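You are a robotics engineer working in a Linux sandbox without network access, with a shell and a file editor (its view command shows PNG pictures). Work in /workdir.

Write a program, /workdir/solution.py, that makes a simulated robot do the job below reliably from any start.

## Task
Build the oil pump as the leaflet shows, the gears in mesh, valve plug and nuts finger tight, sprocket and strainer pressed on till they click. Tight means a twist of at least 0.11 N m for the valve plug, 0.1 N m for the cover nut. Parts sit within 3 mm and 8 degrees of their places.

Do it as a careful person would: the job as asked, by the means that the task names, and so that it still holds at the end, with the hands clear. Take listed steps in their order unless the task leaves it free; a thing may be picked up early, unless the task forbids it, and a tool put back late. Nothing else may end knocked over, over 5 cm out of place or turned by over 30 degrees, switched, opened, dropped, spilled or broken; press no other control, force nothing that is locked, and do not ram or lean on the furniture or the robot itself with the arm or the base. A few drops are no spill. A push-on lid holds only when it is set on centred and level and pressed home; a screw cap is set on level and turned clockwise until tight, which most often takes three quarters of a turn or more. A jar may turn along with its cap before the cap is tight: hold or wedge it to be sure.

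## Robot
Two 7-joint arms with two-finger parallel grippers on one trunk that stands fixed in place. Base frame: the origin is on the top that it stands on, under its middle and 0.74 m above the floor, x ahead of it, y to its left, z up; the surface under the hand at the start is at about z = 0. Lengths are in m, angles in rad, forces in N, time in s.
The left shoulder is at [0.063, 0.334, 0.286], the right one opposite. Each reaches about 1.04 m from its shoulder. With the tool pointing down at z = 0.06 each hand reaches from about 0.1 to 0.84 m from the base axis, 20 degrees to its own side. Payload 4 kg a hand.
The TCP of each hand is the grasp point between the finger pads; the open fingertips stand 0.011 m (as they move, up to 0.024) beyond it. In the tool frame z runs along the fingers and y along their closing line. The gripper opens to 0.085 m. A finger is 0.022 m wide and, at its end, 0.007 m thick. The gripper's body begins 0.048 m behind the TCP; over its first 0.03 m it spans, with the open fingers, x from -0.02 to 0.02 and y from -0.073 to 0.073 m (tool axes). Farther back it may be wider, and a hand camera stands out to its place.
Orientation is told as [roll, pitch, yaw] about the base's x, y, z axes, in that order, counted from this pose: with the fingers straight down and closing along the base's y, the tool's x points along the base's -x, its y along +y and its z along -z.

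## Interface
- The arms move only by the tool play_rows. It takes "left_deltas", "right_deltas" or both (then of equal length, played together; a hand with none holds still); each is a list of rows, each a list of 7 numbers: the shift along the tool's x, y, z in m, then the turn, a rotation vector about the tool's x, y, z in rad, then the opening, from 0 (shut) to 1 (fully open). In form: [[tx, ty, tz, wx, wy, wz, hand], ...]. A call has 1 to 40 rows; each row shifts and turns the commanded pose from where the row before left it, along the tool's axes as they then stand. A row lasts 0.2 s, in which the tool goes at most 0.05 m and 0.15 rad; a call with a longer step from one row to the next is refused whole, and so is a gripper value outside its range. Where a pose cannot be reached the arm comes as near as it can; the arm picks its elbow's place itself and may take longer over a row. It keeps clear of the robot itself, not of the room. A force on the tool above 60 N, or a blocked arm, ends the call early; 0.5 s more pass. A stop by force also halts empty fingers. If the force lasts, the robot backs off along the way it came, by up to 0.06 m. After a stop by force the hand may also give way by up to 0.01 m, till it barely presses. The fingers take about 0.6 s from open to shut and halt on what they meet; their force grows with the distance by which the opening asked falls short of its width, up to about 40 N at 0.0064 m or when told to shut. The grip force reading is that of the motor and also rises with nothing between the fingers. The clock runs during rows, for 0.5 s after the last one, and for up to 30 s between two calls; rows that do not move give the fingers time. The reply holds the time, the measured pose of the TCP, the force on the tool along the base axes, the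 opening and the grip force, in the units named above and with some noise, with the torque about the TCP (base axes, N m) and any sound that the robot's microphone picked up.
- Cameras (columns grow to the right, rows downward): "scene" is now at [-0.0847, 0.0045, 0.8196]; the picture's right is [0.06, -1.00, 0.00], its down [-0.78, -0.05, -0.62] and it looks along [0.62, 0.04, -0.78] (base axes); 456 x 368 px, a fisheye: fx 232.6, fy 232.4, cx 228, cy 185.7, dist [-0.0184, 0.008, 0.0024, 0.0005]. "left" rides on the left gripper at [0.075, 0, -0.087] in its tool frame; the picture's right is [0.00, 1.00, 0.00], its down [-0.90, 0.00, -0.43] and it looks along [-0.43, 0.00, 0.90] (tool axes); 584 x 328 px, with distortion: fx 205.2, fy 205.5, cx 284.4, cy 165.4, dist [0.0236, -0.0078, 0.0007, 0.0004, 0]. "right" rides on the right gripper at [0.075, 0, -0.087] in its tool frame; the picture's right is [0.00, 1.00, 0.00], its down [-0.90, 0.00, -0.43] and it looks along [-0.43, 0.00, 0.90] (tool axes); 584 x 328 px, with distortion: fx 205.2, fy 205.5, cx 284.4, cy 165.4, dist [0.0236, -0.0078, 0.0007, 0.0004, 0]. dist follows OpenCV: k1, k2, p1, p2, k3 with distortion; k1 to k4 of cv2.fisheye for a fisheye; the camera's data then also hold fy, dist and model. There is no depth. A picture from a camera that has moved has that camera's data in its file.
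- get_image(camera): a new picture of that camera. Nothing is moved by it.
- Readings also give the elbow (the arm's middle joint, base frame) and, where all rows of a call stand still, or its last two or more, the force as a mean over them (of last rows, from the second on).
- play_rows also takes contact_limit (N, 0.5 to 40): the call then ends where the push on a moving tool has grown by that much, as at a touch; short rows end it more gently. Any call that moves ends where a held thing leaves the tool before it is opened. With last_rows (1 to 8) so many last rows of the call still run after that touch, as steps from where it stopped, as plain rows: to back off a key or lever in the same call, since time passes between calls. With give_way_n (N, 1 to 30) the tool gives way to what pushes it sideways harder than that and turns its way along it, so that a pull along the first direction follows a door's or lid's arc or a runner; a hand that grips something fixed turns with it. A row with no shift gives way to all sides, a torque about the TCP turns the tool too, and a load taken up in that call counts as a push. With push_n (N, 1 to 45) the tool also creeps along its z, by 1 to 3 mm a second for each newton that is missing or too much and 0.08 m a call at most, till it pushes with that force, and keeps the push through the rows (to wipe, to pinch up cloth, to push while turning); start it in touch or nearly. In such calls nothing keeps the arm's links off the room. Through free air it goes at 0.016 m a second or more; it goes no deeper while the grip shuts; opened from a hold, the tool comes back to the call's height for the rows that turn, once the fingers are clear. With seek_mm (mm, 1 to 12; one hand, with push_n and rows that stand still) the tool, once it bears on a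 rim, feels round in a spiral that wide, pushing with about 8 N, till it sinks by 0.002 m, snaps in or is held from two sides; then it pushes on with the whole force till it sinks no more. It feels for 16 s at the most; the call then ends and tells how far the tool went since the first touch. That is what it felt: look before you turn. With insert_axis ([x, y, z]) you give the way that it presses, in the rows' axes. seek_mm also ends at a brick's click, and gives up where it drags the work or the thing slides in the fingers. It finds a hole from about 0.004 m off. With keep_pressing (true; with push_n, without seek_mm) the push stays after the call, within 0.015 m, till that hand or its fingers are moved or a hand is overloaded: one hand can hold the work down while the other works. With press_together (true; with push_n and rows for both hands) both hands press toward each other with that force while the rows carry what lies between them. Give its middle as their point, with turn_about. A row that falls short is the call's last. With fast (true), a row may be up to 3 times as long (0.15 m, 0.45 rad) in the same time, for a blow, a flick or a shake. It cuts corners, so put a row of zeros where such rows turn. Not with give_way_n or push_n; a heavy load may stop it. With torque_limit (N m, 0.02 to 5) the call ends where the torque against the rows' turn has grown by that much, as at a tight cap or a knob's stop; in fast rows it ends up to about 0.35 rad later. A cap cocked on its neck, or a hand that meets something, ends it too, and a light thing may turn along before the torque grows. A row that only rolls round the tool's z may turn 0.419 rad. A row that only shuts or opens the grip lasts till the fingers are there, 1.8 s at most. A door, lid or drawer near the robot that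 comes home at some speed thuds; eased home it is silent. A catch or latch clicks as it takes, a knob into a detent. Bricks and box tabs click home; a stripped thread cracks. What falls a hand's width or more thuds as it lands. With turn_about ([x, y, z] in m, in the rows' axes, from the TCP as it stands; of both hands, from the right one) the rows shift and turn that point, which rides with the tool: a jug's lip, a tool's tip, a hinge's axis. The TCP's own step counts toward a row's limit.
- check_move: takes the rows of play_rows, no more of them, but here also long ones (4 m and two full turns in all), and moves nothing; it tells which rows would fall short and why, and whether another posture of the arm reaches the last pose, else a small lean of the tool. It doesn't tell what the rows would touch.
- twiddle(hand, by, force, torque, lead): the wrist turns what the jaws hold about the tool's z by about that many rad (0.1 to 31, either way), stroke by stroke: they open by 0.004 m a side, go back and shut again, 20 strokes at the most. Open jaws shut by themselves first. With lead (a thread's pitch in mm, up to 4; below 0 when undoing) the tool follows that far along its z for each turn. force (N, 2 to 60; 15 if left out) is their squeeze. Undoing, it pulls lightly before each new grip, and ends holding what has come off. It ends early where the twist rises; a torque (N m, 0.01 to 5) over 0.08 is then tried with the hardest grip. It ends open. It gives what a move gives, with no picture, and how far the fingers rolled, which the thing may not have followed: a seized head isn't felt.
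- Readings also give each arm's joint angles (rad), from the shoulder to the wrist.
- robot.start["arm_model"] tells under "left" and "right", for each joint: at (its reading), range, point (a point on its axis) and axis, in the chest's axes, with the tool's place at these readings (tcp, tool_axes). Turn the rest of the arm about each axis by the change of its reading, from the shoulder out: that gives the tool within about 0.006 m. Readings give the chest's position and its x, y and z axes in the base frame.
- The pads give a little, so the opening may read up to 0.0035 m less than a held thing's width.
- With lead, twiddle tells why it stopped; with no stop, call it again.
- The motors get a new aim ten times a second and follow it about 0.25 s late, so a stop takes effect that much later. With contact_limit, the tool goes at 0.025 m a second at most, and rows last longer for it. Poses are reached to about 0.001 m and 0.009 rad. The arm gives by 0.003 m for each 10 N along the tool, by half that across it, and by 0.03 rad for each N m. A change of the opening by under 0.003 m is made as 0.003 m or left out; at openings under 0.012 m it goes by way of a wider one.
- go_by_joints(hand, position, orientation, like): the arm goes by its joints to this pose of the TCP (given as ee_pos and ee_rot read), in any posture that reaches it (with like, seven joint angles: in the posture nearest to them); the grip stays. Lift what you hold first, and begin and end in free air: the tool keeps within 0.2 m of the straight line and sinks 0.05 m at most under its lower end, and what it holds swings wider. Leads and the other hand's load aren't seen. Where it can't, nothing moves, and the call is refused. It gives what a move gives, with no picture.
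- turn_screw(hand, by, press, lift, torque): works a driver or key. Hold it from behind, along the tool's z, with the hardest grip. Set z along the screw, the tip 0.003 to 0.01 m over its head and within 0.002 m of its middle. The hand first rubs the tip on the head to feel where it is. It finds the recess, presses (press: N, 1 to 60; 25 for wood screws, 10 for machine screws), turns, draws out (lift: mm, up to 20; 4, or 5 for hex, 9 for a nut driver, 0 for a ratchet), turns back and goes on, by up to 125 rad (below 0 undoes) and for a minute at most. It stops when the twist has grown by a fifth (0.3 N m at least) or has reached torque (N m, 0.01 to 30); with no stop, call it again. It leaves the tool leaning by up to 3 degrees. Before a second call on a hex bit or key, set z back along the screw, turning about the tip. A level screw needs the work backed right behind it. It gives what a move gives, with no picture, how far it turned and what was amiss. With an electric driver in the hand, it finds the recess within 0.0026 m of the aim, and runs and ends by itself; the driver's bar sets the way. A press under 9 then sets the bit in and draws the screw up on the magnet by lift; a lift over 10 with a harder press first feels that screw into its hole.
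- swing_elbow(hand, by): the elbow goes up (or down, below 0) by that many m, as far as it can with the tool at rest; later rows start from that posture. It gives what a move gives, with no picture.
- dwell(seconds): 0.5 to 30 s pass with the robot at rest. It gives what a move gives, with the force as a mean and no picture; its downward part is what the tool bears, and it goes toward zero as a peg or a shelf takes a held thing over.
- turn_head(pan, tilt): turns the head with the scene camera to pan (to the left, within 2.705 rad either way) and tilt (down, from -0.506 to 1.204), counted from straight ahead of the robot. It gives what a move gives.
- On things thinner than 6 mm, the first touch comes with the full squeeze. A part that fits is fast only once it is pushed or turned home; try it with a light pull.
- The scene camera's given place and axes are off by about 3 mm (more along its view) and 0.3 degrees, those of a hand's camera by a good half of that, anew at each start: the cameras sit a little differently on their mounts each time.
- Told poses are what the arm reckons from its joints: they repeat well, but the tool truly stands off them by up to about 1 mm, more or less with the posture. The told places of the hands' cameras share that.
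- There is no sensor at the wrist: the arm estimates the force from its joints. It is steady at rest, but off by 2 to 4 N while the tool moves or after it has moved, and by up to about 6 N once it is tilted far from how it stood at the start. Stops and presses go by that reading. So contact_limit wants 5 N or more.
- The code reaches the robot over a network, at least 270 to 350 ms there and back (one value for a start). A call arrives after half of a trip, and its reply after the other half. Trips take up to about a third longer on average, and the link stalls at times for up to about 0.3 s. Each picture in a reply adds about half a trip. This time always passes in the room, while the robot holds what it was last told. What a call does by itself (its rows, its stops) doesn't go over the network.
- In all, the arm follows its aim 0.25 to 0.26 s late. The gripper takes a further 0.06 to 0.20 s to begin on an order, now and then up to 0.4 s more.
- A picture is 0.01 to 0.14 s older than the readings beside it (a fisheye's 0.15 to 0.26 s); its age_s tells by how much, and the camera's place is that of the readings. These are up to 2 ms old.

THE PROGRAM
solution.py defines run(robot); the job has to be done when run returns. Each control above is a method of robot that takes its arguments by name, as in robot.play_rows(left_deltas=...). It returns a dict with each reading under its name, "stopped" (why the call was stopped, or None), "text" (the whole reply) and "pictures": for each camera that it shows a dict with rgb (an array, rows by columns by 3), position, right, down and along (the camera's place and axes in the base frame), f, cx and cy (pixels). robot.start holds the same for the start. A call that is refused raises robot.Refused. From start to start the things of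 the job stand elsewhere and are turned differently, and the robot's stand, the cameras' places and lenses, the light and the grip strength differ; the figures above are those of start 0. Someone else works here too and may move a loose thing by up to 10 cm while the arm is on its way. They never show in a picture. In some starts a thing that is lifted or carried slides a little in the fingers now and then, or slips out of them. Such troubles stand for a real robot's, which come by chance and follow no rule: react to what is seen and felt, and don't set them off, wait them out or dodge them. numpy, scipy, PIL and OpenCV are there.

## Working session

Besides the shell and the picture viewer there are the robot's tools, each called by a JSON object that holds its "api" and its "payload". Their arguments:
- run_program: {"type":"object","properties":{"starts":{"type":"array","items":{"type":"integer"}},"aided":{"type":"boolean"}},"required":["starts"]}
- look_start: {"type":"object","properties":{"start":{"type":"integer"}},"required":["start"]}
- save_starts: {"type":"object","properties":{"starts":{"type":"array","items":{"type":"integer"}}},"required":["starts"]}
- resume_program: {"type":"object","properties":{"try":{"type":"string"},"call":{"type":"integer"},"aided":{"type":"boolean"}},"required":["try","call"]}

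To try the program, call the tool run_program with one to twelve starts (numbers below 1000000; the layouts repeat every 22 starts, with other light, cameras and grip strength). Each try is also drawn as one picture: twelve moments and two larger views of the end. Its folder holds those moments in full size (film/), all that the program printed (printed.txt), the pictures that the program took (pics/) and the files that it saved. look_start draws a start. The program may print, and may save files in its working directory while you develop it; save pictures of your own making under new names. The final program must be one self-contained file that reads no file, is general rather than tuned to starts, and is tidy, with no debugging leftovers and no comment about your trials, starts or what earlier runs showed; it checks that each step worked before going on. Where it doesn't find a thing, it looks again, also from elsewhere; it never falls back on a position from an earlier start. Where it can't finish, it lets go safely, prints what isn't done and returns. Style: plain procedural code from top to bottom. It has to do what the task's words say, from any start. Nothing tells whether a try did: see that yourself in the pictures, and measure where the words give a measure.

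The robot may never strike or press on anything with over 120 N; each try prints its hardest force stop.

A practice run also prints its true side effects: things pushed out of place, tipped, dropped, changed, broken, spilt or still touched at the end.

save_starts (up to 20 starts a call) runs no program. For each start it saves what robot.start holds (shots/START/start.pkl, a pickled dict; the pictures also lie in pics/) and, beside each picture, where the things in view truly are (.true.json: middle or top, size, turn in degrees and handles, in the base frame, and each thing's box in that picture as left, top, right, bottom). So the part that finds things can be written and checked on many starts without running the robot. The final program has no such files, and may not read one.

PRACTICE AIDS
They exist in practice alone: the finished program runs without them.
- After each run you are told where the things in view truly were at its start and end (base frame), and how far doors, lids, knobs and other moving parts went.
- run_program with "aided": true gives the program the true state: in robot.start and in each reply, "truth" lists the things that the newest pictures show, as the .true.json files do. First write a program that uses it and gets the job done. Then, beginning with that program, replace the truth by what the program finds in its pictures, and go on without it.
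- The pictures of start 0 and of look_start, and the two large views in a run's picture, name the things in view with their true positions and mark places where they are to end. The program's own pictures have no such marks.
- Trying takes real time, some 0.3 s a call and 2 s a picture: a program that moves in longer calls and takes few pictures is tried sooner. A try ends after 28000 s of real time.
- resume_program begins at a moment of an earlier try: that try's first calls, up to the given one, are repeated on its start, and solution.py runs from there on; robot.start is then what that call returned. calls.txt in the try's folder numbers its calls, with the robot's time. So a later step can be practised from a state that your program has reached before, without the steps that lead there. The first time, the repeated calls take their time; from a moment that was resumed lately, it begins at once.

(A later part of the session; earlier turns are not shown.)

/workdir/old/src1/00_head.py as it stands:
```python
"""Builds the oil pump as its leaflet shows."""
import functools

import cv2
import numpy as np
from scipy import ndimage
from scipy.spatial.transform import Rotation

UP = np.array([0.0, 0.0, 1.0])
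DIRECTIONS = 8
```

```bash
                       np.arange(bench['low'][1] + 0.1, bench['high'][1] - 0.12, 0.01))
    places = np.c_[x.ravel(), y.ravel()]
    points = points_of(others_than(thing), np.zeros(2), 2)
    room = cKDTree(points[points[:, 2] < 0.03, :2]).query(places)[0] - model_of(thing['kind'])['size'] / 2
    reach = np.array([np.linalg.norm(places - SHOULDERS[hand][:2], axis=1) for hand in HANDS])
    worth = np.minimum(room, 0.06) - 0.5 * np.maximum(0.27 - reach.min(0), 0) - 0.1 * np.maximum(reach.max(0) - 0.62, 0)
    worth -= 0.02 * np.abs(reach[0] - reach[1]) + (room < 0)
    chosen = []
    for k in np.argsort(-worth):
        if all(np.linalg.norm(places[k] - other) > 0.1 for other in chosen):
            chosen.append(places[k])
            if len(chosen) == 4:
                return np.c_[chosen, np.zeros(4)]


def plan_set_down(hand, thing, in_hand, width, places, on_side):
    """The cheapest pose in which a thing held like this can be left on the mat, and its cost."""
    kind, grip = thing['kind'], inverse(in_hand)
    angles = [STRAINER_REST] if kind == 'strainer' else [np.pi / 2] if on_side else np.arange(5) * 0.25 if kind in SQUAT else [0]
    best = None, np.inf
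    for angle in angles:
        pose = min((turned(sign * angle * unit(grip[:3, 1] * [1, 1, 0])) for sign in (1, -1)), key=lambda option: (option @ grip)[2, 2])
        foot = carry(pose, model_of(kind)['hull'])[:, 2].min()
        drop = max(0.0015 - room_to_bench(pose @ grip, gripper_boxes(width, min(width + 0.008, FULL_GAP)))[0] + foot, 0.0)
        penalty = 150 * drop + 3 * (angle - angles[0]) + 1 + (pose @ grip)[2, 2]
        if (pose @ grip)[2, 2] > -0.45 or drop > (0.016 if kind in SQUAT or on_side else 0.002):
            continue
        pose = shift((drop - foot) * UP - spot(pose, model_of(kind)['middle']) * [1, 1, 0]) @ pose
        for rank, place in enumerate(places):
            if penalty + 0.15 * rank + 0.2 < best[1]:
                options = shift(place) @ about_z(every(20)) @ pose
                costs = price(hand, options @ grip, release_room(options @ grip, width, points_of(others_than(thing), place, 0.3)))
                best = min(best, (options[costs.argmin()], costs.min() + penalty + 0.15 * rank), key=lambda option: option[1])
    return best


def plan_shift(thing, ignored=None):
    """The cheapest grip by which a thing can be moved to a free place and stood up there, or None."""
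    here = points_of(others_than(thing, ignored), middle_of(thing), 0.3)
    places = free_spots(thing)
    picks = []
    for style in grip_styles(thing['kind'], np.arange(-10, 11) * 0.25):
        tools, gaps, rooms = pick_options(thing, style, here)
        for hand in HANDS if rooms.max() > 0 else ():
            costs = price(hand, tools, rooms) + style['cost'] + 1 + tools[:, 2, 2] + 0.3 * bot['parked'][hand]
            k = costs.argmin()
            picks.append(dict(cost=costs[k], hand=hand, grip=style['grips'][k], gap=gaps[k], width=style['width']))
    for on_side in (False, True):
        best = dict(cost=np.inf)
        for pick in sorted(picks, key=lambda option: option['cost']):
            if pick['cost'] + 0.2 < best['cost']:
                cost = pick['cost'] + plan_set_down(pick['hand'], thing, inverse(pick['grip']), pick['width'], places, on_side)[1]
                best = dict(pick, cost=cost) if cost < best['cost'] else best
        if best['cost'] < np.inf:
            return best
    return None


def neighbours_of(thing):
    """The loose parts close to a thing, the nearest first."""
    tree = cKDTree(carry(thing['pose'], model_of(thing['kind'])['hull']))
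    others = [other for other in others_than(thing) if other['kind'] in HOLDS and not other['fixed']]
    gaps = [tree.query(carry(other['pose'], model_of(other['kind'])['hull']))[0].min() for other in others]
    return [others[k] for k in np.argsort(gaps) if gaps[k] < 0.05]


def load_on(thing):
    """A loose part that would be lifted along with a thing, or None."""
    return next((other for other in neighbours_of(thing) if middle_of(other)[2] > middle_of(thing)[2] - 0.01 and
                 max(overlap(thing['kind'], shift(height * UP) @ thing['pose'], [other]) for height in np.arange(1, 8) * 0.004) > 0.015), None)
EOF
cat > src/60_build.py <<'EOF'


# ---------------------------------------------------------------- handling parts

def grasp(thing, plan, views):
    """Takes a thing by the planned grip and lifts it, after a last look to see that it still lies there."""
    hand, model = plan['hand'], model_of(thing['kind'])
    set_gap(hand, plan['gap'])
    travel(hand, thing['pose'] @ plan['grip'] @ shift(-0.045 * UP))
    view = picture(hand)
    hide_behind(views + [view], others_than(thing))
    moved, score = fit_poses(model, [view], thing['pose'][None], (3, 2, 1.5, 1), 400, FLAT)
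    if thing['doubts'] < 2 and (score[0] < 0.4 * min(thing['score'], 0.5) or np.linalg.norm(spot(moved[0], model['middle']) - middle_of(thing)) > 0.003):
        thing['doubts'] += 1
        raise Setback(f"the {thing['kind']} is no longer where it was seen")
    free = FLAT if abs(thing['pose'][2, 2]) > 0.9995 else np.eye(6)
    thing['pose'] = fit_poses(model, views + [view], thing['pose'][None], (1.5, 1.5, 1, 1), 400, free)[0][0]
    tool = thing['pose'] @ plan['grip']
    settle(hand, tool @ shift(-0.03 * UP))
    glide(hand, tool, contact_limit=7)
    if np.linalg.norm((tool - tool_of(hand))[:3, 3]) > 0.0025:
        bot['failures'][hand].append(tool)
        raise Setback(f"the fingers met something beside the {thing['kind']}")
    width = set_gap(hand, plan['width'] - 0.002 if thing['kind'] == 'gasket' else 0)
    if abs(width - plan['width']) > 0.0015 + 0.02 * plan['width'] or width < bot['opening'][hand] * FULL_GAP + 0.001:
        set_gap(hand, plan['gap'])
        bot['failures'][hand].append(tool)
        raise Setback(f"the fingers didn't close on the {thing['kind']} as planned")
    thing.update(in_hand=inverse(tool_of(hand)) @ thing['pose'], width=width, doubts=0)
    bot['held'][hand] = thing
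    rise(hand, 0.04, pace=0.012)


def check_grip(hand, thing, view):
    """Corrects how a part sits in the fingers from one picture, which tells nothing along its line of sight."""
    model, tool = model_of(thing['kind']), view['tool']
    pose = tool @ thing['in_hand']
    across, still = tool[:3, 1], np.zeros(3)
    slide = unit(np.cross(across, spot(pose, model['middle']) - view['eye']))
    free = np.array([np.r_[across, still], np.r_[slide, still], np.r_[still, pose[:3, 2]], np.r_[still, across]])
    pads = shift(spot(tool, (fingertip(thing['width']) - 0.004) * UP))
    hide_behind([view], [])
    fits = []
    for count, pivots in ((3, [0]), (4, [0, -0.15, 0.15, -0.35, 0.35])):
        guesses = np.array([shift(way * slide) @ pads @ turned(pivot * across) @ inverse(pads) @ pose for way in (0, -0.002, 0.002, -0.004, 0.004) for pivot in pivots])
        poses, scores = fit_poses(model, [view], guesses, (3, 2, 1.5, 1, 1, 0.7), 300, free[:count])
        scores *= (1 - 25 * np.linalg.norm(spot(poses, model['middle']) - spot(pose, model['middle']), axis=1)) * (1 if count == 3 else 0.8)
        fits.append((scores.max(), poses[scores.argmax()]))
    score, pose = max(fits, key=lambda fit: fit[0])
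    if score > 0.15:
        thing['in_hand'] = inverse(tool) @ pose
    return score


def let_go(hand, thing):
    thing['pose'] = tool_of(hand) @ thing['in_hand']
    bot['held'][hand] = None
    set_gap(hand, thing['width'] + 0.007)
    rise(hand, 0.04)


def set_down(hand):
    """Leaves what a hand holds on a free place on the mat, upright if it can."""
    thing = bot['held'][hand]
    rise(hand, max(0.1 - lowest(hand, tool_of(hand)), 0))
    check_grip(hand, thing, picture(hand))
    for on_side in (False, True):
        pose, _ = plan_set_down(hand, thing, thing['in_hand'], thing['width'], free_spots(thing), on_side)
        if pose is not None:
            tool = pose @ inverse(thing['in_hand'])
            travel(hand, shift(0.012 * UP) @ tool)
            glide(hand, shift(-0.0005 * UP) @ tool, contact_limit=5)
            let_go(hand, thing)
            thing['pose'] = rested(thing['kind'], thing['pose'], others_than(thing))
            return
    raise Stuck(f"there is no room to put the {thing['kind']} down")


def nearest_loose(kind, place):
    return min(loose(kind), key=lambda thing: np.linalg.norm(middle_of(thing) - place))


def close_look(thing, hand):
    """Finds a part anew from close by; gives it and the pictures."""
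    place = middle_of(thing)
    views = inspect(place, hand, target=thing)
    found = nearest_loose(thing['kind'], place) if loose(thing['kind']) else None
    if found is None or np.linalg.norm(middle_of(found) - place) > 0.04:
        raise Setback(f"the {thing['kind']} isn't where it was")
    return found, views


def move_aside(thing, views=None, depth=0):
    """Moves a part to a free place; or, where that can't be done, first a part that is in its way."""
    if views is None:
        thing, views = close_look(thing, None)
    other = load_on(thing) if depth < 3 else None
    plan = None if other else plan_shift(thing)
    if plan:
        grasp(thing, plan, views)
        set_down(plan['hand'])
        return
    other = other or next((near for near in neighbours_of(thing) if plan_shift(thing, near)), None) or next(iter(neighbours_of(thing)), None)
    if other is None or depth > 3:
        raise Setback(f"no grip on the {thing['kind']} was found")
    move_aside(other, depth=depth + 1)


def fetch(kind, goals):
    """Gets a part of this kind into a hand, in a grip that can bring it to one of the goals; gives the hand."""
    for _ in range(8):
        if not loose(kind):
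            hunt(kind)
        plans = [(thing, plan_direct(thing, goals)) for thing in loose(kind)]
        thing, plan = min(plans, key=lambda option: option[1]['cost'] if option[1] else 99)
        thing, views = close_look(thing, plan and plan['hand'])
        plan = None if load_on(thing) else plan_direct(thing, goals)
        if plan:
            grasp(thing, plan, views)
            return plan['hand']
        move_aside(thing, views)
    raise Stuck(f"the {kind} can't be brought into a grip that reaches the pump")


# ---------------------------------------------------------------- fitting parts

# The leaflet's steps (mm): the part, its foot's place in the pump's frame, and these heights over that place:
# where it first meets the pump, where it is known to have gone in, and where the hand stops.
STEPS = [('spindle', (AXLE, 0, 16.5), 12, 7, 1.5), ('idler gear', (AXLE, 0, 28.5), 33, 18, 11.5), ('drive gear', (-AXLE, 0, 17), 24, 7, 0.5),
         ('piston', (VALVE, 0, 15), 52, 48, 43), ('spring', (VALVE, 0, 33.5), 33.5, 29, 23.5), ('plug', (VALVE, 0, 58.5), 8.5, 6.8, 1),
         ('gasket', (0, 0, 52.5), 18, 9, 1), ('cover', (0, 0, 54), 36.5, 4.5, 0)]
STEPS += [('nut', (*STUDS[k], 63.3), 7.2, 8.5, 2) for k in (0, 3, 1, 2)]
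STEPS += [('sprocket', (-AXLE, 0, 74.5), 16, 9, 1), ('strainer', (INLET, 0, 28.5), 12.5, 7, 0)]
WIGGLES = {'drive gear': 0.35, 'gasket': 0.03, 'cover': 0.03}


def seats_for(kind, place):
    """A part's possible poses in the pump's frame; the drive gear's teeth have to fall between the idler's."""
    spins = {'cover': every(360), 'gasket': every(180), 'drive gear': every(40)}.get(kind, every(15))
    if kind == 'drive gear':
        idler = inverse(of_kind('pump')[0]['pose']) @ of_kind('idler gear')[0]['pose']
        spins = spins - np.arctan2(idler[1, 0], idler[0, 0])
    return shift(np.array(place) / 1000) @ about_z(spins)


def aim(hand, seats, entry, stop):
    """Holds the part just over the pump and gives its seat as one picture of both shows it."""
    thing, pump = bot['held'][hand], of_kind('pump')[0]
    tools = pump['pose'] @ seats @ inverse(thing['in_hand'])
    ends = shift(stop * UP) @ tools
    costs = price(hand, ends, release_room(ends, thing['width'], points_of(others_than(thing), ends[0, :3, 3], 0.2, 0.025)).clip(0.0006))
    if costs.min() == np.inf:
        raise Setback(f"the {thing['kind']} can't be brought to its place as it is held")
    travel(hand, shift((entry + 0.012) * UP) @ tools[costs.argmin()])
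    view = picture(hand)
    if check_grip(hand, thing, view) < 0.15:
        raise Setback(f"the {thing['kind']} doesn't sit in the fingers as it was taken")
    thing['pose'] = view['tool'] @ thing['in_hand']
    hide_behind([view], others_than(pump))
    return fit_poses(model_of('pump'), [view], pump['pose'][None], (2, 1.5, 1, 1, 0.7, 0.7), 1200, FLAT)[0][0] @ seats[costs.argmin()]


def height_over(hand, thing, seat):
    return (inverse(seat) @ tool_of(hand) @ thing['in_hand'])[2, 3]


def pushing(hand, force):
    """Options for rows that keep pushing straight down."""
    down = -tool_of(hand)[2, :3]
    return dict(push_n=force) if down[2] > 0.998 else dict(push_n=force, insert_axis=down.tolist())


def feel_in(hand, thing, seat):
    """Helps a part that bears on a rim or on teeth: turns it to and fro, then feels around for the hole."""
    start, turn = height_over(hand, thing, seat), WIGGLES.get(thing['kind'], 0)
    pivot = seat @ shift([-AXLE / 1000 if thing['kind'] == 'cover' else 0, 0, 0])
    for angle in (turn, -turn, -turn, turn) if turn else ():
        glide(hand, pivot @ about_z(angle) @ inverse(pivot) @ tool_of(hand), pace=turn / 40, **pushing(hand, 5))
        if height_over(hand, thing, seat) < start - 0.002:
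            return
    play(hand, np.zeros((3, 6)), seek_mm=4, **pushing(hand, 8))


def insert(hand, seats, entry, enough, stop):
    """Lowers the held part into or onto its seat, which it gives."""
    thing = bot['held'][hand]
    for _ in range(3):
        seat = aim(hand, seats, entry, stop)
        tool = seat @ inverse(thing['in_hand'])
        settle(hand, shift((entry + 0.007) * UP) @ tool)
        glide(hand, shift(stop * UP) @ tool, contact_limit=7)
        for _ in range(2):
            height = height_over(hand, thing, seat)
            if height > enough:
                feel_in(hand, thing, seat)
                if height_over(hand, thing, seat) > height - 0.0015:
                    break
                rise(hand, min(stop - height_over(hand, thing, seat), 0), contact_limit=7)
        if height_over(hand, thing, seat) < enough:
            return seat
        rise(hand, entry + 0.012 - height_over(hand, thing, seat))
    raise Setback(f"the {thing['kind']} doesn't go in")


def screw_tight(hand, thing, seat):
    """Turns a nut or the plug down until two twists in a row end at the torque."""
    play(hand, np.zeros((5, 6)), push_n=6)
    bot['held'][hand] = None
    bot['opening'][hand] = (thing['width'] + 0.008) / FULL_GAP
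    stops = 0
    for _ in range(8):
        reply = ask('twiddle', hand=hand, by=3 if stops else 31, force=15, torque=0.2, lead=LEADS[thing['kind']])
        stops = stops + 1 if 'torque asked' in (reply['stopped'] or '') else 0
        if stops == 2:
            break
        if height_over(hand, thing, seat) < -0.002:
            rise(hand, -height_over(hand, thing, seat))
    let_go(hand, thing)
    return stops == 2


def heard_click():
    return any(sound in bot['reply']['text'].partition('heard')[2] for sound in ('snap', 'click'))


def press_home(hand, thing):
    """Pushes the held part down, harder and harder, until it clicks."""
    clicked = heard_click()
    for force in (15, 30, 45, 45):
        if not clicked:
            play(hand, np.zeros((8, 6)), **pushing(hand, force))
            clicked = heard_click()
    rise(hand, max(float(reading(hand, 'wrist_force')[2]), 0) * 0.00025)
    let_go(hand, thing)
    return clicked


def press_on(point, force):
    """Presses down on a point with the shut fingertips; tells whether something clicked."""
    tools = shift(point + fingertip(0) * UP) @ about_z(every(30)) @ DOWNWARD
    room = room_at(shift(0.004 * UP) @ tools, 0, 0, points_of(others_than(), point, 0.2, point[2] + 0.002)).clip(0.0006)
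    hand = min(HANDS, key=lambda name: price(name, tools, room).min() + 0.5 * bot['parked'][name])
    set_gap(hand, 0)
    travel(hand, shift(0.015 * UP) @ tools[price(hand, tools, room).argmin()])
    rise(hand, -0.03, contact_limit=6)
    play(hand, np.zeros((8, 6)), push_n=min(force, 45))
    clicked = heard_click()
    for _ in range(5):
        if not clicked and reading(hand, 'wrist_force')[2] < force - 4:
            rise(hand, -0.0045 if bot['reply']['stopped'] else -0.001)
            clicked = heard_click()
    rise(hand, 0.05)
    return clicked


def height_in_pump(thing, seat, hand):
    """Looks at a part that has been let go and tells how far over its seat it stands; None if it isn't seen there."""
    model = model_of(thing['kind'])
    thing['pose'] = seat
    views = look(spot(seat, model['height'] * UP), hand, distance=0.075)
    hide_behind(views, others_than(thing))
    spins = np.arange(0, 2 * np.pi / model['fold'], 0.15) if 2 < model['fold'] < 48 else np.zeros(1)
    guesses = (shift(np.outer([0, 0.003, 0.006, 0.01, 0.015, 0.021, 0.028], UP))[:, None] @ seat @ about_z(spins)).reshape(-1, 4, 4)
    poses, scores = fit_poses(model, views, guesses, (2, 1.5, 1, 1), 300, np.eye(6)[[0, 1, 2, 5]])
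    offsets = (poses - seat)[:, :3, 3]
    scores *= (np.linalg.norm(offsets[:, :2], axis=1) < 0.003) * (offsets[:, 2] > -0.004)
    thing.update(pose=poses[scores.argmax()], score=scores.max())
    return offsets[scores.argmax(), 2] if scores.max() > 0.15 else None


def fit_part(kind, place, entry, enough, stop):
    """One try at one of the leaflet's steps."""
    seats = seats_for(kind, place)
    hand = fetch(kind, shift(stop * UP) @ of_kind('pump')[0]['pose'] @ seats)
    thing = bot['held'][hand]
    seat = insert(hand, seats, entry, enough, stop)
    fast = True
    if kind in LEADS:
        fast = screw_tight(hand, thing, seat)
    elif kind in ('sprocket', 'strainer'):
        fast = press_home(hand, thing) or press_on(spot(seat, model_of(kind)['height'] * UP), 56)
    else:
        let_go(hand, thing)
    height = height_in_pump(thing, seat, hand)
    if kind in ('piston', 'spring'):
        thing['pose'], height = seat, 0
    if height is None or height > 0.0025 or not fast:
        raise Setback(f"the {kind} isn't home")
    thing['fixed'] = True


def free_hands():
    """After a setback: puts down what is held and lifts the hands off the bench."""
    for hand in HANDS:
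        if bot['held'][hand]:
            set_down(hand)
        elif lowest(hand, tool_of(hand)) < 0.08:
            glide(hand, tool_of(hand) @ shift(-0.03 * UP))


def keep_trying(step, tries, *arguments):
    for _ in range(tries):
        try:
            free_hands()
            return step(*arguments)
        except Setback as setback:
            print(f'Trying again: {setback}.')
    raise Stuck('it went wrong too often')


def withdraw():
    for hand in sorted(HANDS, key=bot['parked'].get):
        park(hand)


def run(robot):
    bot.update(robot=robot, reply=robot.start, mat=np.float32([85, 112, 84]), mount={hand: np.zeros(6) for hand in HANDS},
               held=dict.fromkeys(HANDS), parked=dict.fromkeys(HANDS, False), failures={hand: [] for hand in HANDS},
               opening={hand: min(1.0, robot.start[f'{hand}_finger_gap'] / FULL_GAP) for hand in HANDS})
    things[:] = [dict(kind='column', pose=shift(foot), fixed=True) for foot in ([0, 0, 0], [0.06, 0.332, 0], [0.06, -0.332, 0])]
    for kind in ['pump', 'leaflet', 'gear block', 'valve block', 'rest', 'rest'] + [step[0] for step in STEPS]:
        things.append(dict(kind=kind, pose=None, fixed=kind in ('pump', 'leaflet'), doubts=0))
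    done = 0
    try:
        keep_trying(survey, 2)
        for kind, place, *heights in STEPS:
            keep_trying(fit_part, 10, kind, place, *np.array(heights) / 1000)
            print(f'The {kind} is in place.')
            done += 1
    except Stuck as reason:
        print(f"Stopped: {reason}. Not done: {', '.join(step[0] for step in STEPS[done:])}.")
    try:
        keep_trying(withdraw, 3)
    except Stuck as reason:
        print(f"The arms couldn't be put away: {reason}.")
EOF
python3 - <<'EOF'
p='/workdir/src/35_find.py'; s=open(p).read()
s=s.replace("def find(kinds, views, low, high, guesses=()):","def find(kinds, views, low, high, guesses=(), enough=0.21):").replace("guess['score'] > 0.21","guess['score'] > enough")
open(p,'w').write(s)
p='/workdir/src/45_look.py'; s=open(p).read()
s=s.replace("    bench['low'], bench['high'] = mat_corners(bot['robot'].start['pictures']['scene'])\n","")
open(p,'w').write(s)
p='/workdir/src/60_build.py'; s=open(p).read()
s=s.replace("        keep_trying(survey, 2)\n","        bench['low'], bench['high'] = mat_corners(robot.start['pictures']['scene'])\n        keep_trying(survey, 2)\n")
open(p,'w').write(s)
EOF
cat > dev/t5.py <<'EOF'
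exec(open('/workdir/dev/lib.py').read())
bot.update(parked={h:True for h in HANDS},held={h:None for h in HANDS},failures={h:[] for h in HANDS})
for n in sys.argv[1:]:
    things[:]=[dict(t,fixed=t['kind'] in('pump','leaflet','column')) for t in pickle.load(open('/workdir/dev/found_%s.pkl'%n,'rb'))]; p=of_kind('pump')[0]['pose']
    bench.update(high=np.array([p[0,3]+0.46,p[1,3]+0.6]),low=np.array([p[0,3]-0.34,p[1,3]-0.6])); out=[]; t0=time.time()
    for kind,place,e,en,stop in STEPS:
        seats=p@seats_for(kind,place); goals=shift(stop/1e3*UP)@seats
        th,pl=min([(t,plan_direct(t,goals)) for t in loose(kind)],key=lambda o:o[1]['cost'] if o[1] else 99); ld=load_on(th)
        if pl is None or pl['cost']>2.5 or ld:
            sh=plan_shift(th)
            out.append('%s(T%d) %s %s->%s'%(kind[:6],np.degrees(tilt_of(th['pose'])),ld['kind'] if ld else '',pl and '%.1f w%d l%d'%(pl['cost'],pl['width']*1e3,180-np.degrees(tilt_of(pl['grip']))),sh and '%s%.1f w%d t%d'%(sh['hand'][0],sh['cost'],sh['width']*1e3,180-np.degrees(tilt_of(th['pose']@sh['grip'])))))
        th.update(pose=seats[0],fixed=True)
    print(n,'%.0fs'%(time.time()-t0),'; '.join(out),flush=True)
EOF
export OMP_NUM_THREADS=1 OPENBLAS_NUM_THREADS=1; (python3 dev/t5.py 0 1 5 6 14 15 > /tmp/a.txt 2>&1 &  python3 dev/t5.py 2 8 7 9 20 > /tmp/b.txt 2>&1; wait); cat /tmp/a.txt /tmp/b.txt
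```

```text
0 5s spring(T0)  None->r3.9 w12 t42; nut(T0)  None->l2.1 w13 t14; nut(T0)  None->l2.2 w13 t14
1 5s idler (T0)  2.9 w35 l34->r2.1 w35 t28; piston(T90)  None->l3.9 w13 t7; gasket(T0)  3.1 w80 l11->l1.9 w80 t0; nut(T0)  None->r2.3 w13 t14; nut(T0)  None->r3.5 w13 t28
5 3s plug(T0)  None->r2.2 w18 t28; nut(T0)  None->l1.6 w13 t0; nut(T0)  None->r2.6 w13 t14
6 3s nut(T0)  None->r2.7 w13 t0; nut(T0)  None->r2.0 w13 t14; nut(T80)  None->r8.8 w17 t6; strain(T71)  None->r2.9 w47 t14
14 2s nut(T103)  None->l8.4 w17 t3
15 5s plug(T0)  None->r2.5 w18 t42; nut(T0)  None->r1.9 w13 t14; nut(T0)  None->r3.2 w13 t14; nut(T0)  None->None; nut(T45)  None->None; strain(T71)  None->r3.2 w47 t28
2 5s plug(T0)  None->l4.8 w18 t42; nut(T0)  None->None; nut(T0)  None->r3.2 w13 t28; nut(T0)  None->None
8 3s nut(T0)  None->l2.1 w13 t14; nut(T0)  None->l3.1 w13 t28; nut(T0)  None->l1.8 w13 t0; strain(T71)  5.0 w47 l22->r2.9 w47 t15
7 4s plug(T0)  None->r0.6 w18 t0
9 2s strain(T71)  None->l2.2 w47 t16
20 3s nut(T0)  3.2 w13 l0->l2.1 w13 t14; nut(T0)  None->r4.0 w13 t28
```

```bash
cd /workdir; ls; ls src dev runs; wc -l src/*.py; cat src/00_head.py src/10_shapes.py src/20_models.py
```

```text
dev
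old
pics
runs
shots
solution.py
src
start0
dev:
base.py
cam.py
cams.pkl
colours.pkl
crops.py
dims.py
dims2.py
draw.py
exp1.py
exp2.py
exp3.py
exp4.py
found_0.pkl
found_1.pkl
found_14.pkl
found_15.pkl
found_2.pkl
found_20.pkl
found_5.pkl
found_6.pkl
found_7.pkl
found_8.pkl
found_9.pkl
harness.py
leaf_005.png
leaf_007.png
leaf_010.png
leaf_012.png
leaf_014.png
leaf_017.png
leaf_021.png
leaf_023.png
leaf_025.png
leaf_028.png
leaf_030.png
lib.py
mk.sh
mkseed.py
p1.py
scenes0.png
scenes1.png
seed_0.pkl
seed_1.pkl
seed_14.pkl
seed_15.pkl
seed_2.pkl
seed_20.pkl
seed_5.pkl
seed_6.pkl
seed_7.pkl
seed_8.pkl
seed_9.pkl
t1.py
t10.py
t2.py
t3.py
t4.py
t5.py
t6.py
t7.py
t8.py
t8.sh
t9.py
truth.py
v.png
v2.png

runs:
003_start8
004_start0
005_start0
006_start0
007_start0
008_start2
008_start8
009_start15
010_start15
011_start0
011_start1
011_start14
011_start2
011_start20
011_start5
011_start6
011_start7
011_start8
011_start9
012_start0
013_start5
014_start5
015_start5
016_start5

src:
00_head.py
10_shapes.py
20_models.py
25_arm.py
30_vision.py
35_find.py
40_motion.py
45_look.py
50_grasp.py
60_build.py
   90 src/00_head.py
   74 src/10_shapes.py
  111 src/20_models.py
   56 src/25_arm.py
  200 src/30_vision.py
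  221 src/35_find.py
  210 src/40_motion.py
  124 src/45_look.py
  149 src/50_grasp.py
  336 src/60_build.py
 1571 total
"""Builds the oil pump as its leaflet shows.

Every thing on the bench has a simple solid model that is fitted to the edges and colours in the hand cameras'
pictures. Poses are 4 x 4 matrices in the base frame, lengths are in m unless a table says mm.
"""
import functools

import cv2
import numpy as np
from scipy import ndimage
from scipy.spatial import cKDTree
from scipy.spatial.transform import Rotation

HANDS = ('left', 'right')
UP = np.array([0.0, 0.0, 1.0])
bot = {}
bench = {}
things = []


class Setback(Exception):
    """A step went wrong, and can be tried again."""


class Stuck(Exception):
    """The job can't be taken further."""


def of_kind(*kinds):
    return [thing for thing in things if thing['kind'] in kinds]


def others_than(*left_out):
    return [thing for thing in things if not any(thing is out for out in left_out) and thing['pose'] is not None]


def middle_of(thing):
    return spot(thing['pose'], model_of(thing['kind'])['middle'])


# ---------------------------------------------------------------- poses

def unit(v):
    return v / np.maximum(np.linalg.norm(v, axis=-1, keepdims=True), 1e-12)


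def turned(vector):
    vector = np.asarray(vector, float)
    pose = np.tile(np.eye(4), vector.shape[:-1] + (1, 1))
    pose[..., :3, :3] = Rotation.from_rotvec(vector.reshape(-1, 3)).as_matrix().reshape(vector.shape + (3,))
    return pose


def about_y(angle):
    return turned(np.multiply.outer(angle, [0, 1, 0]))


def about_z(angle):
    return turned(np.multiply.outer(angle, UP))


def every(degrees, first=0):
    return np.radians(np.arange(first, 360, degrees))


def shift(vector):
    vector = np.asarray(vector, float)
    pose = np.tile(np.eye(4), vector.shape[:-1] + (1, 1))
    pose[..., :3, 3] = vector
    return pose


def inverse(pose):
    return np.linalg.inv(pose)


def carry(pose, points):
    return points @ pose[..., :3, :3].swapaxes(-1, -2) + pose[..., None, :3, 3]


def spot(pose, point):
    return pose[..., :3, :3] @ np.asarray(point, float) + pose[..., :3, 3]


def turn_of(pose):
    return Rotation.from_matrix(pose[..., :3, :3]).as_rotvec()


def tilt_of(pose):
    return np.arccos(np.clip(pose[..., 2, 2], -1, 1))


# ---------------------------------------------------------------- shapes of the things (mm)

def circle(diameter, x=0.0, y=0.0, corners=48):
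    a = np.arange(corners) * 2 * np.pi / corners
    return np.stack([x + diameter / 2 * np.cos(a), y + diameter / 2 * np.sin(a)], 1)


def hexagon(across_flats, x=0.0, y=0.0):
    return circle(across_flats / np.cos(np.pi / 6), x, y, 6)


def slab(length, width, corner=0.1, x=0.0, y=0.0):
    a = np.linspace(0, np.pi / 2, 7 if corner > 1 else 2)
    arcs = []
    for k, (sx, sy) in enumerate(((1, 1), (-1, 1), (-1, -1), (1, -1))):
        arcs.append(np.stack([x + sx * (length / 2 - corner) + corner * np.cos(a + k * np.pi / 2),
                              y + sy * (width / 2 - corner) + corner * np.sin(a + k * np.pi / 2)], 1))
    return np.concatenate(arcs)


def toothed(teeth, flank):
    """Outline of a wheel; flank lists (radius, half thickness) from a tooth's root to its tip."""
    r, half = np.array(flank, float).T
    r, a = np.r_[r, r[::-1]], np.r_[-np.arcsin(half / r), np.arcsin(half / r)[::-1]]
    a = (a + np.arange(teeth)[:, None] * 2 * np.pi / teeth).ravel()
    return np.tile(r, teeth)[:, None] * np.stack([np.cos(a), np.sin(a)], 1)


def solid(outline, low, high, colour, foot=1.0):
    """An outline drawn up from low to high, scaled by foot at its low end; colour None cuts a hole."""
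    return dict(outline=outline, low=low, high=high, colour=colour, foot=foot)


# How surely each material shows as each colour label.
LOOKS = {None: {}, 'steel': dict(grey=1, black=0.7), 'mirror': dict(grey=1, black=1, dim=0.6), 'black': dict(black=1, grey=0.6, dim=0.3),
         'plate': dict(plate=1), 'blue': dict(blue=1, plate=0.2), 'wood': dict(wood=1), 'brass': dict(brass=1), 'red': dict(red=1),
         'paper': dict(grey=1, black=1, plate=1, blue=1, wood=1, brass=1, red=1, dim=1)}
STUDS = [(sx * 38.0, sy * 29.0) for sx in (-1, 1) for sy in (-1, 1)]
AXLE = 15.5
INLET, VALVE = -92.0, 82.0
GEAR = toothed(9, [(11.2, 2.3), (14.2, 2.45), (16.5, 1.7), (18.4, 0.6)])
SHAPES = {
    'pump': (1, [solid(slab(250, 124, 8, -4), 0, 10, 'plate'), solid(slab(91, 73, 7), 10, 48, 'steel'),
                 solid(slab(97.5, 79.5, 9), 48, 52.5, 'steel'), solid(slab(160, 20, 0.1, -5), 10, 31, 'steel'),
                 solid(circle(30, INLET), 10, 41, 'steel'), solid(circle(28, VALVE), 10, 67, 'steel')]
             + [solid(circle(7.6, *s), 52.5, 70.5, 'steel') for s in STUDS]
             + [solid(hexagon(10, sx * 111 - 4, sy * 48), 10, 16, 'steel') for sx in (-1, 1) for sy in (-1, 1)]
             + [solid(circle(39.6, s * AXLE), 28.5, 52.5, None) for s in (-1, 1)]
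             + [solid(circle(12.2, s * AXLE), 14, 28.5, None) for s in (-1, 1)]
             + [solid(circle(16.4, INLET), 20, 41, None), solid(circle(15, VALVE), 14, 67, None)]),
    'spindle': (48, [solid(circle(11.8), 0.5, 44.3, 'mirror')]),
    'idler gear': (9, [solid(GEAR, 0, 24, 'mirror'), solid(circle(12.6), 0, 24, None)]),
    'drive gear': (9, [solid(circle(11.8), 0, 11.5, 'mirror'), solid(GEAR, 11.5, 35.5, 'mirror'), solid(circle(11.8), 35.5, 73.5, 'mirror')]),
    'piston': (48, [solid(circle(13.8), 1, 19.5, 'brass'), solid(circle(6.5), 19.5, 24, 'brass')]),
    'spring': (48, [solid(circle(12.4), 0.5, 23.5, 'blue'), solid(circle(8.6), 0.5, 23.5, None)]),
    'plug': (6, [solid(circle(13.8), 0.5, 8.5, 'brass'), solid(circle(22.5), 8.5, 10, 'brass'), solid(hexagon(18.5), 10, 21.3, 'brass')]),
    'gasket': (2, [solid(slab(98, 80, 9), 0, 2, 'red')] + [solid(circle(8.6, *s), 0, 2, None) for s in STUDS]
               + [solid(circle(40.4, s * AXLE), 0, 2, None) for s in (-1, 1)]),
    'cover': (1, [solid(slab(97.5, 79.5, 9), 0, 9.5, 'steel'), solid(circle(26, -AXLE), 9.5, 21.5, 'steel'),
                  solid(circle(18, AXLE), 9.5, 13.5, 'steel'), solid(circle(12.7, -AXLE), 0, 21.5, None)]
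              + [solid(circle(9.5, *s), 0, 9.5, None) for s in STUDS]),
    'nut': (6, [solid(circle(17), 0, 2, 'brass'), solid(hexagon(13), 2, 10, 'brass'), solid(circle(7.8), 0, 10, None)]),
    'sprocket': (16, [solid(toothed(16, [(20.5, 3.2), (24.8, 0.5)]), 2.5, 7, 'black'), solid(circle(23.8), 0, 19, 'black')]),
    'strainer': (48, [solid(circle(15.8), 0, 11.3, 'black'), solid(circle(21), 11.3, 13, 'black'), solid(circle(17.4), 13, 37, 'black'),
                      solid(circle(47.8), 37, 47.5, 'black', 0.38), solid(circle(47.8), 47.5, 57.8, 'black')]),
    'gear block': (1, [solid(slab(210, 64, 3), 0, 16, 'wood')] + [solid(circle(d, x), 2, 16, None) for d, x in ((13.5, -84), (13.5, 12), (18.5, 79))]),
    'valve block': (1, [solid(slab(210, 76, 3), 0, 12, 'wood'), solid(circle(5.5, 37, -14), 12, 24, 'wood')]
                    + [solid(circle(d, x, -14), 4, 12, None) for d, x in ((19.5, -10), (15.5, 85))]),
    'column': (48, [solid(circle(102), 0, 330, 'paper')]),
    'leaflet': (2, [solid(slab(297, 420), 0, 2, 'paper')]),
    'rest': (2, [solid(slab(66, 92), 0, 5.5, 'wood')] + [solid(slab(10, 92, 0.1, s * 26), 5.5, 16.3, 'wood') for s in (-1, 1)]),
}


def filled(model, grid, points):
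    cell = ((points - model['corner']) / model['cell']).astype(np.int32)
    return grid[tuple(np.clip(cell[..., i], 0, grid.shape[i] - 1) for i in range(3))]


def solid_edges(piece, spacing):
    """Samples along a solid's rims and upright edges, with the normals of the two faces that meet there."""
    top = np.c_[piece['outline'], np.full(len(piece['outline']), piece['high'])] / 1000
    low = np.c_[piece['outline'] * piece['foot'], np.full(len(top), piece['low'])] / 1000
    ahead = np.roll(top, -1, 0) - top
    side = unit(np.cross(ahead, top - low)) * (1 if piece['colour'] else -1)
    length = np.linalg.norm(ahead, axis=1)
    run = np.r_[0, np.cumsum(length)]
    s = np.arange(spacing / 2, run[-1], spacing)
    i = np.searchsorted(run, s) - 1
    share = ((s - run[i]) / length[i])[:, None]
    rows = []
    for rim, cap in ((low, -UP), (top, UP)):
        points = rim[i] + share * (np.roll(rim, -1, 0) - rim)[i]
        rows.append(np.stack([points, unit(ahead)[i], side[i], np.tile(cap, (len(i), 1))], 1))
    height = (piece['high'] - piece['low']) / 1000
    for z in np.arange(spacing / 2, height, spacing) / height:
        rows.append(np.stack([low + z * (top - low), unit(top - low), side, np.roll(side, 1, 0)], 1))
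    return np.concatenate(rows)


@functools.cache
def model_of(kind):
    """Voxels, surface points and edge samples of a kind of thing, in its own frame (m)."""
    fold, pieces = SHAPES[kind]
    reach = np.concatenate([p['outline'] for p in pieces])
    low = np.r_[reach.min(0), min(p['low'] for p in pieces)] / 1000
    high = np.r_[reach.max(0), max(p['high'] for p in pieces)] / 1000
    size = np.linalg.norm(high - low)
    cell = 0.0005 if size < 0.14 else 0.001
    corner = low - 3 * cell
    grid = np.zeros(np.round((high - corner) / cell).astype(int)[[2, 0, 1]] + 3, np.uint8)
    for piece in pieces:
        paint = list(LOOKS).index(piece['colour'])
        z0, z1 = (round((piece[end] / 1000 - corner[2]) / cell) for end in ('low', 'high'))
        for z in range(z0, z1):
            scale = 1 + (piece['foot'] - 1) * (z1 - z - 0.5) / (z1 - z0)
            outline = ((piece['outline'] * scale / 1000 - corner[:2]) / cell - 0.5)[:, ::-1]
            cv2.fillPoly(grid[z], [np.round(outline * 16).astype(np.int32)], paint, shift=4)
    body = grid.transpose(1, 2, 0) > 0
    core = ndimage.binary_erosion(body)
    model = dict(kind=kind, fold=fold, corner=corner, cell=cell, size=size, middle=(low + high) / 2, height=high[2],
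                 core=core, body=body, outlines={})
    edges = [solid_edges(p, np.clip(size / 60, 0.0007, 0.002)) for p in pieces]
    owner = np.concatenate([np.full(len(e), k) for k, e in enumerate(edges)])
    edges = np.concatenate(edges)
    point, tangent, first, second = edges.transpose(1, 0, 2)
    blunt = (first * second).sum(1) > 0.9
    wings = [np.where(blunt[:, None], first, np.cross(tangent, first)), np.cross(tangent, second)]
    quarters = np.stack([a * wings[0] + b * wings[1] for a in (-1, 1) for b in (-1, 1)], 1)
    inside = filled(model, body, point[:, None] + 1.6 * cell * quarters)
    count = inside.sum(1)
    outward = (quarters * np.where(inside, -1, 1)[..., None]).sum(1)
    for normal in (first, second):
        normal *= np.sign((normal * outward).sum(1))[:, None]
    real = np.where(blunt, count == 2, count % 2 == 1)
    model['edges'], model['owner'], model['hollow'] = edges[real], owner[real], count[real] == 3
    skin = (np.argwhere(body & ~core) + 0.5) * cell + corner
    for name, spacing in (('skin', 2 * cell), ('hull', 0.003)):
        model[name] = skin[np.unique(np.floor((skin - corner) / spacing) @ [1, 1e3, 1e6], return_index=True)[1]]
    paints = filled(model, grid.transpose(1, 2, 0), model['skin'])
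    model['skins'] = {list(LOOKS)[paint]: model['skin'][paints == paint] for paint in np.unique(paints)}
    bulk = (2 * np.argwhere(body[::2, ::2, ::2]) + 0.5) * cell + corner
    model['balance'], model['bulk'] = bulk.mean(0), bulk[np.random.default_rng(0).integers(len(bulk), size=400)]
    return model


def in_sight(model, points, eye):
    steps = np.arange(3 * model['cell'], min(model['size'], 0.13), 1.7 * model['cell'])
    rays = points[:, None] + unit(eye - points)[:, None] * steps[:, None]
    return ~filled(model, model['core'], rays).any(1)


def visible_edges(model, eye, count):
    """So many edge samples seen from eye: rows of point, tangent, weight and sample number."""
    point, tangent, first, second = model['edges'].transpose(1, 0, 2)
    facing = [((eye - point) * normal).sum(1) > 0 for normal in (first, second)]
    contour = (facing[0] != facing[1]) & ~model['hollow']
    crease = facing[0] & facing[1] & ((first * second).sum(1) < 0.6)
    length = np.linalg.norm(np.cross(tangent, unit(eye - point)), axis=1)
    keep = np.flatnonzero((contour | crease) & (length > 0.15))
    keep = keep[np.random.default_rng(0).permutation(len(keep))[:3 * count]]
    keep = np.resize(np.r_[keep[in_sight(model, point[keep], eye)], keep[:1]], count)
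    weight = np.where(contour[keep], 1.0, 0.6) * length[keep]
    return np.c_[point[keep], tangent[keep], weight, keep].astype(np.float32)


def outlines_for(model, eyes, count):
    """Edge samples for many eye positions; those for like directions are worked out once."""
    pitch = 2 * np.pi / model['fold']
    spin = np.round(np.arctan2(eyes[:, 1], eyes[:, 0]) / pitch) * pitch
    spin = about_z(spin)[:, :3, :3].astype(np.float32)
    offset = np.einsum('hij,hi->hj', spin, eyes) - model['middle']
    fine = 6 if count < 100 else 16
    keys = np.c_[np.round(unit(offset) * fine), np.round(np.log(np.linalg.norm(offset, axis=1)) * fine / 4)].astype(int)
    rows = []
    for key in map(tuple, keys.tolist()):
        if (key, count) not in model['outlines']:
            eye = model['middle'] + unit(np.array(key[:3], float)) * np.exp(key[3] * 4 / fine)
            model['outlines'][key, count] = visible_edges(model, eye, count)
        rows.append(model['outlines'][key, count])
    rows = np.array(rows)
    back = spin.transpose(0, 2, 1)
    return rows[..., :3] @ back, rows[..., 3:6] @ back, rows[..., 6]
```

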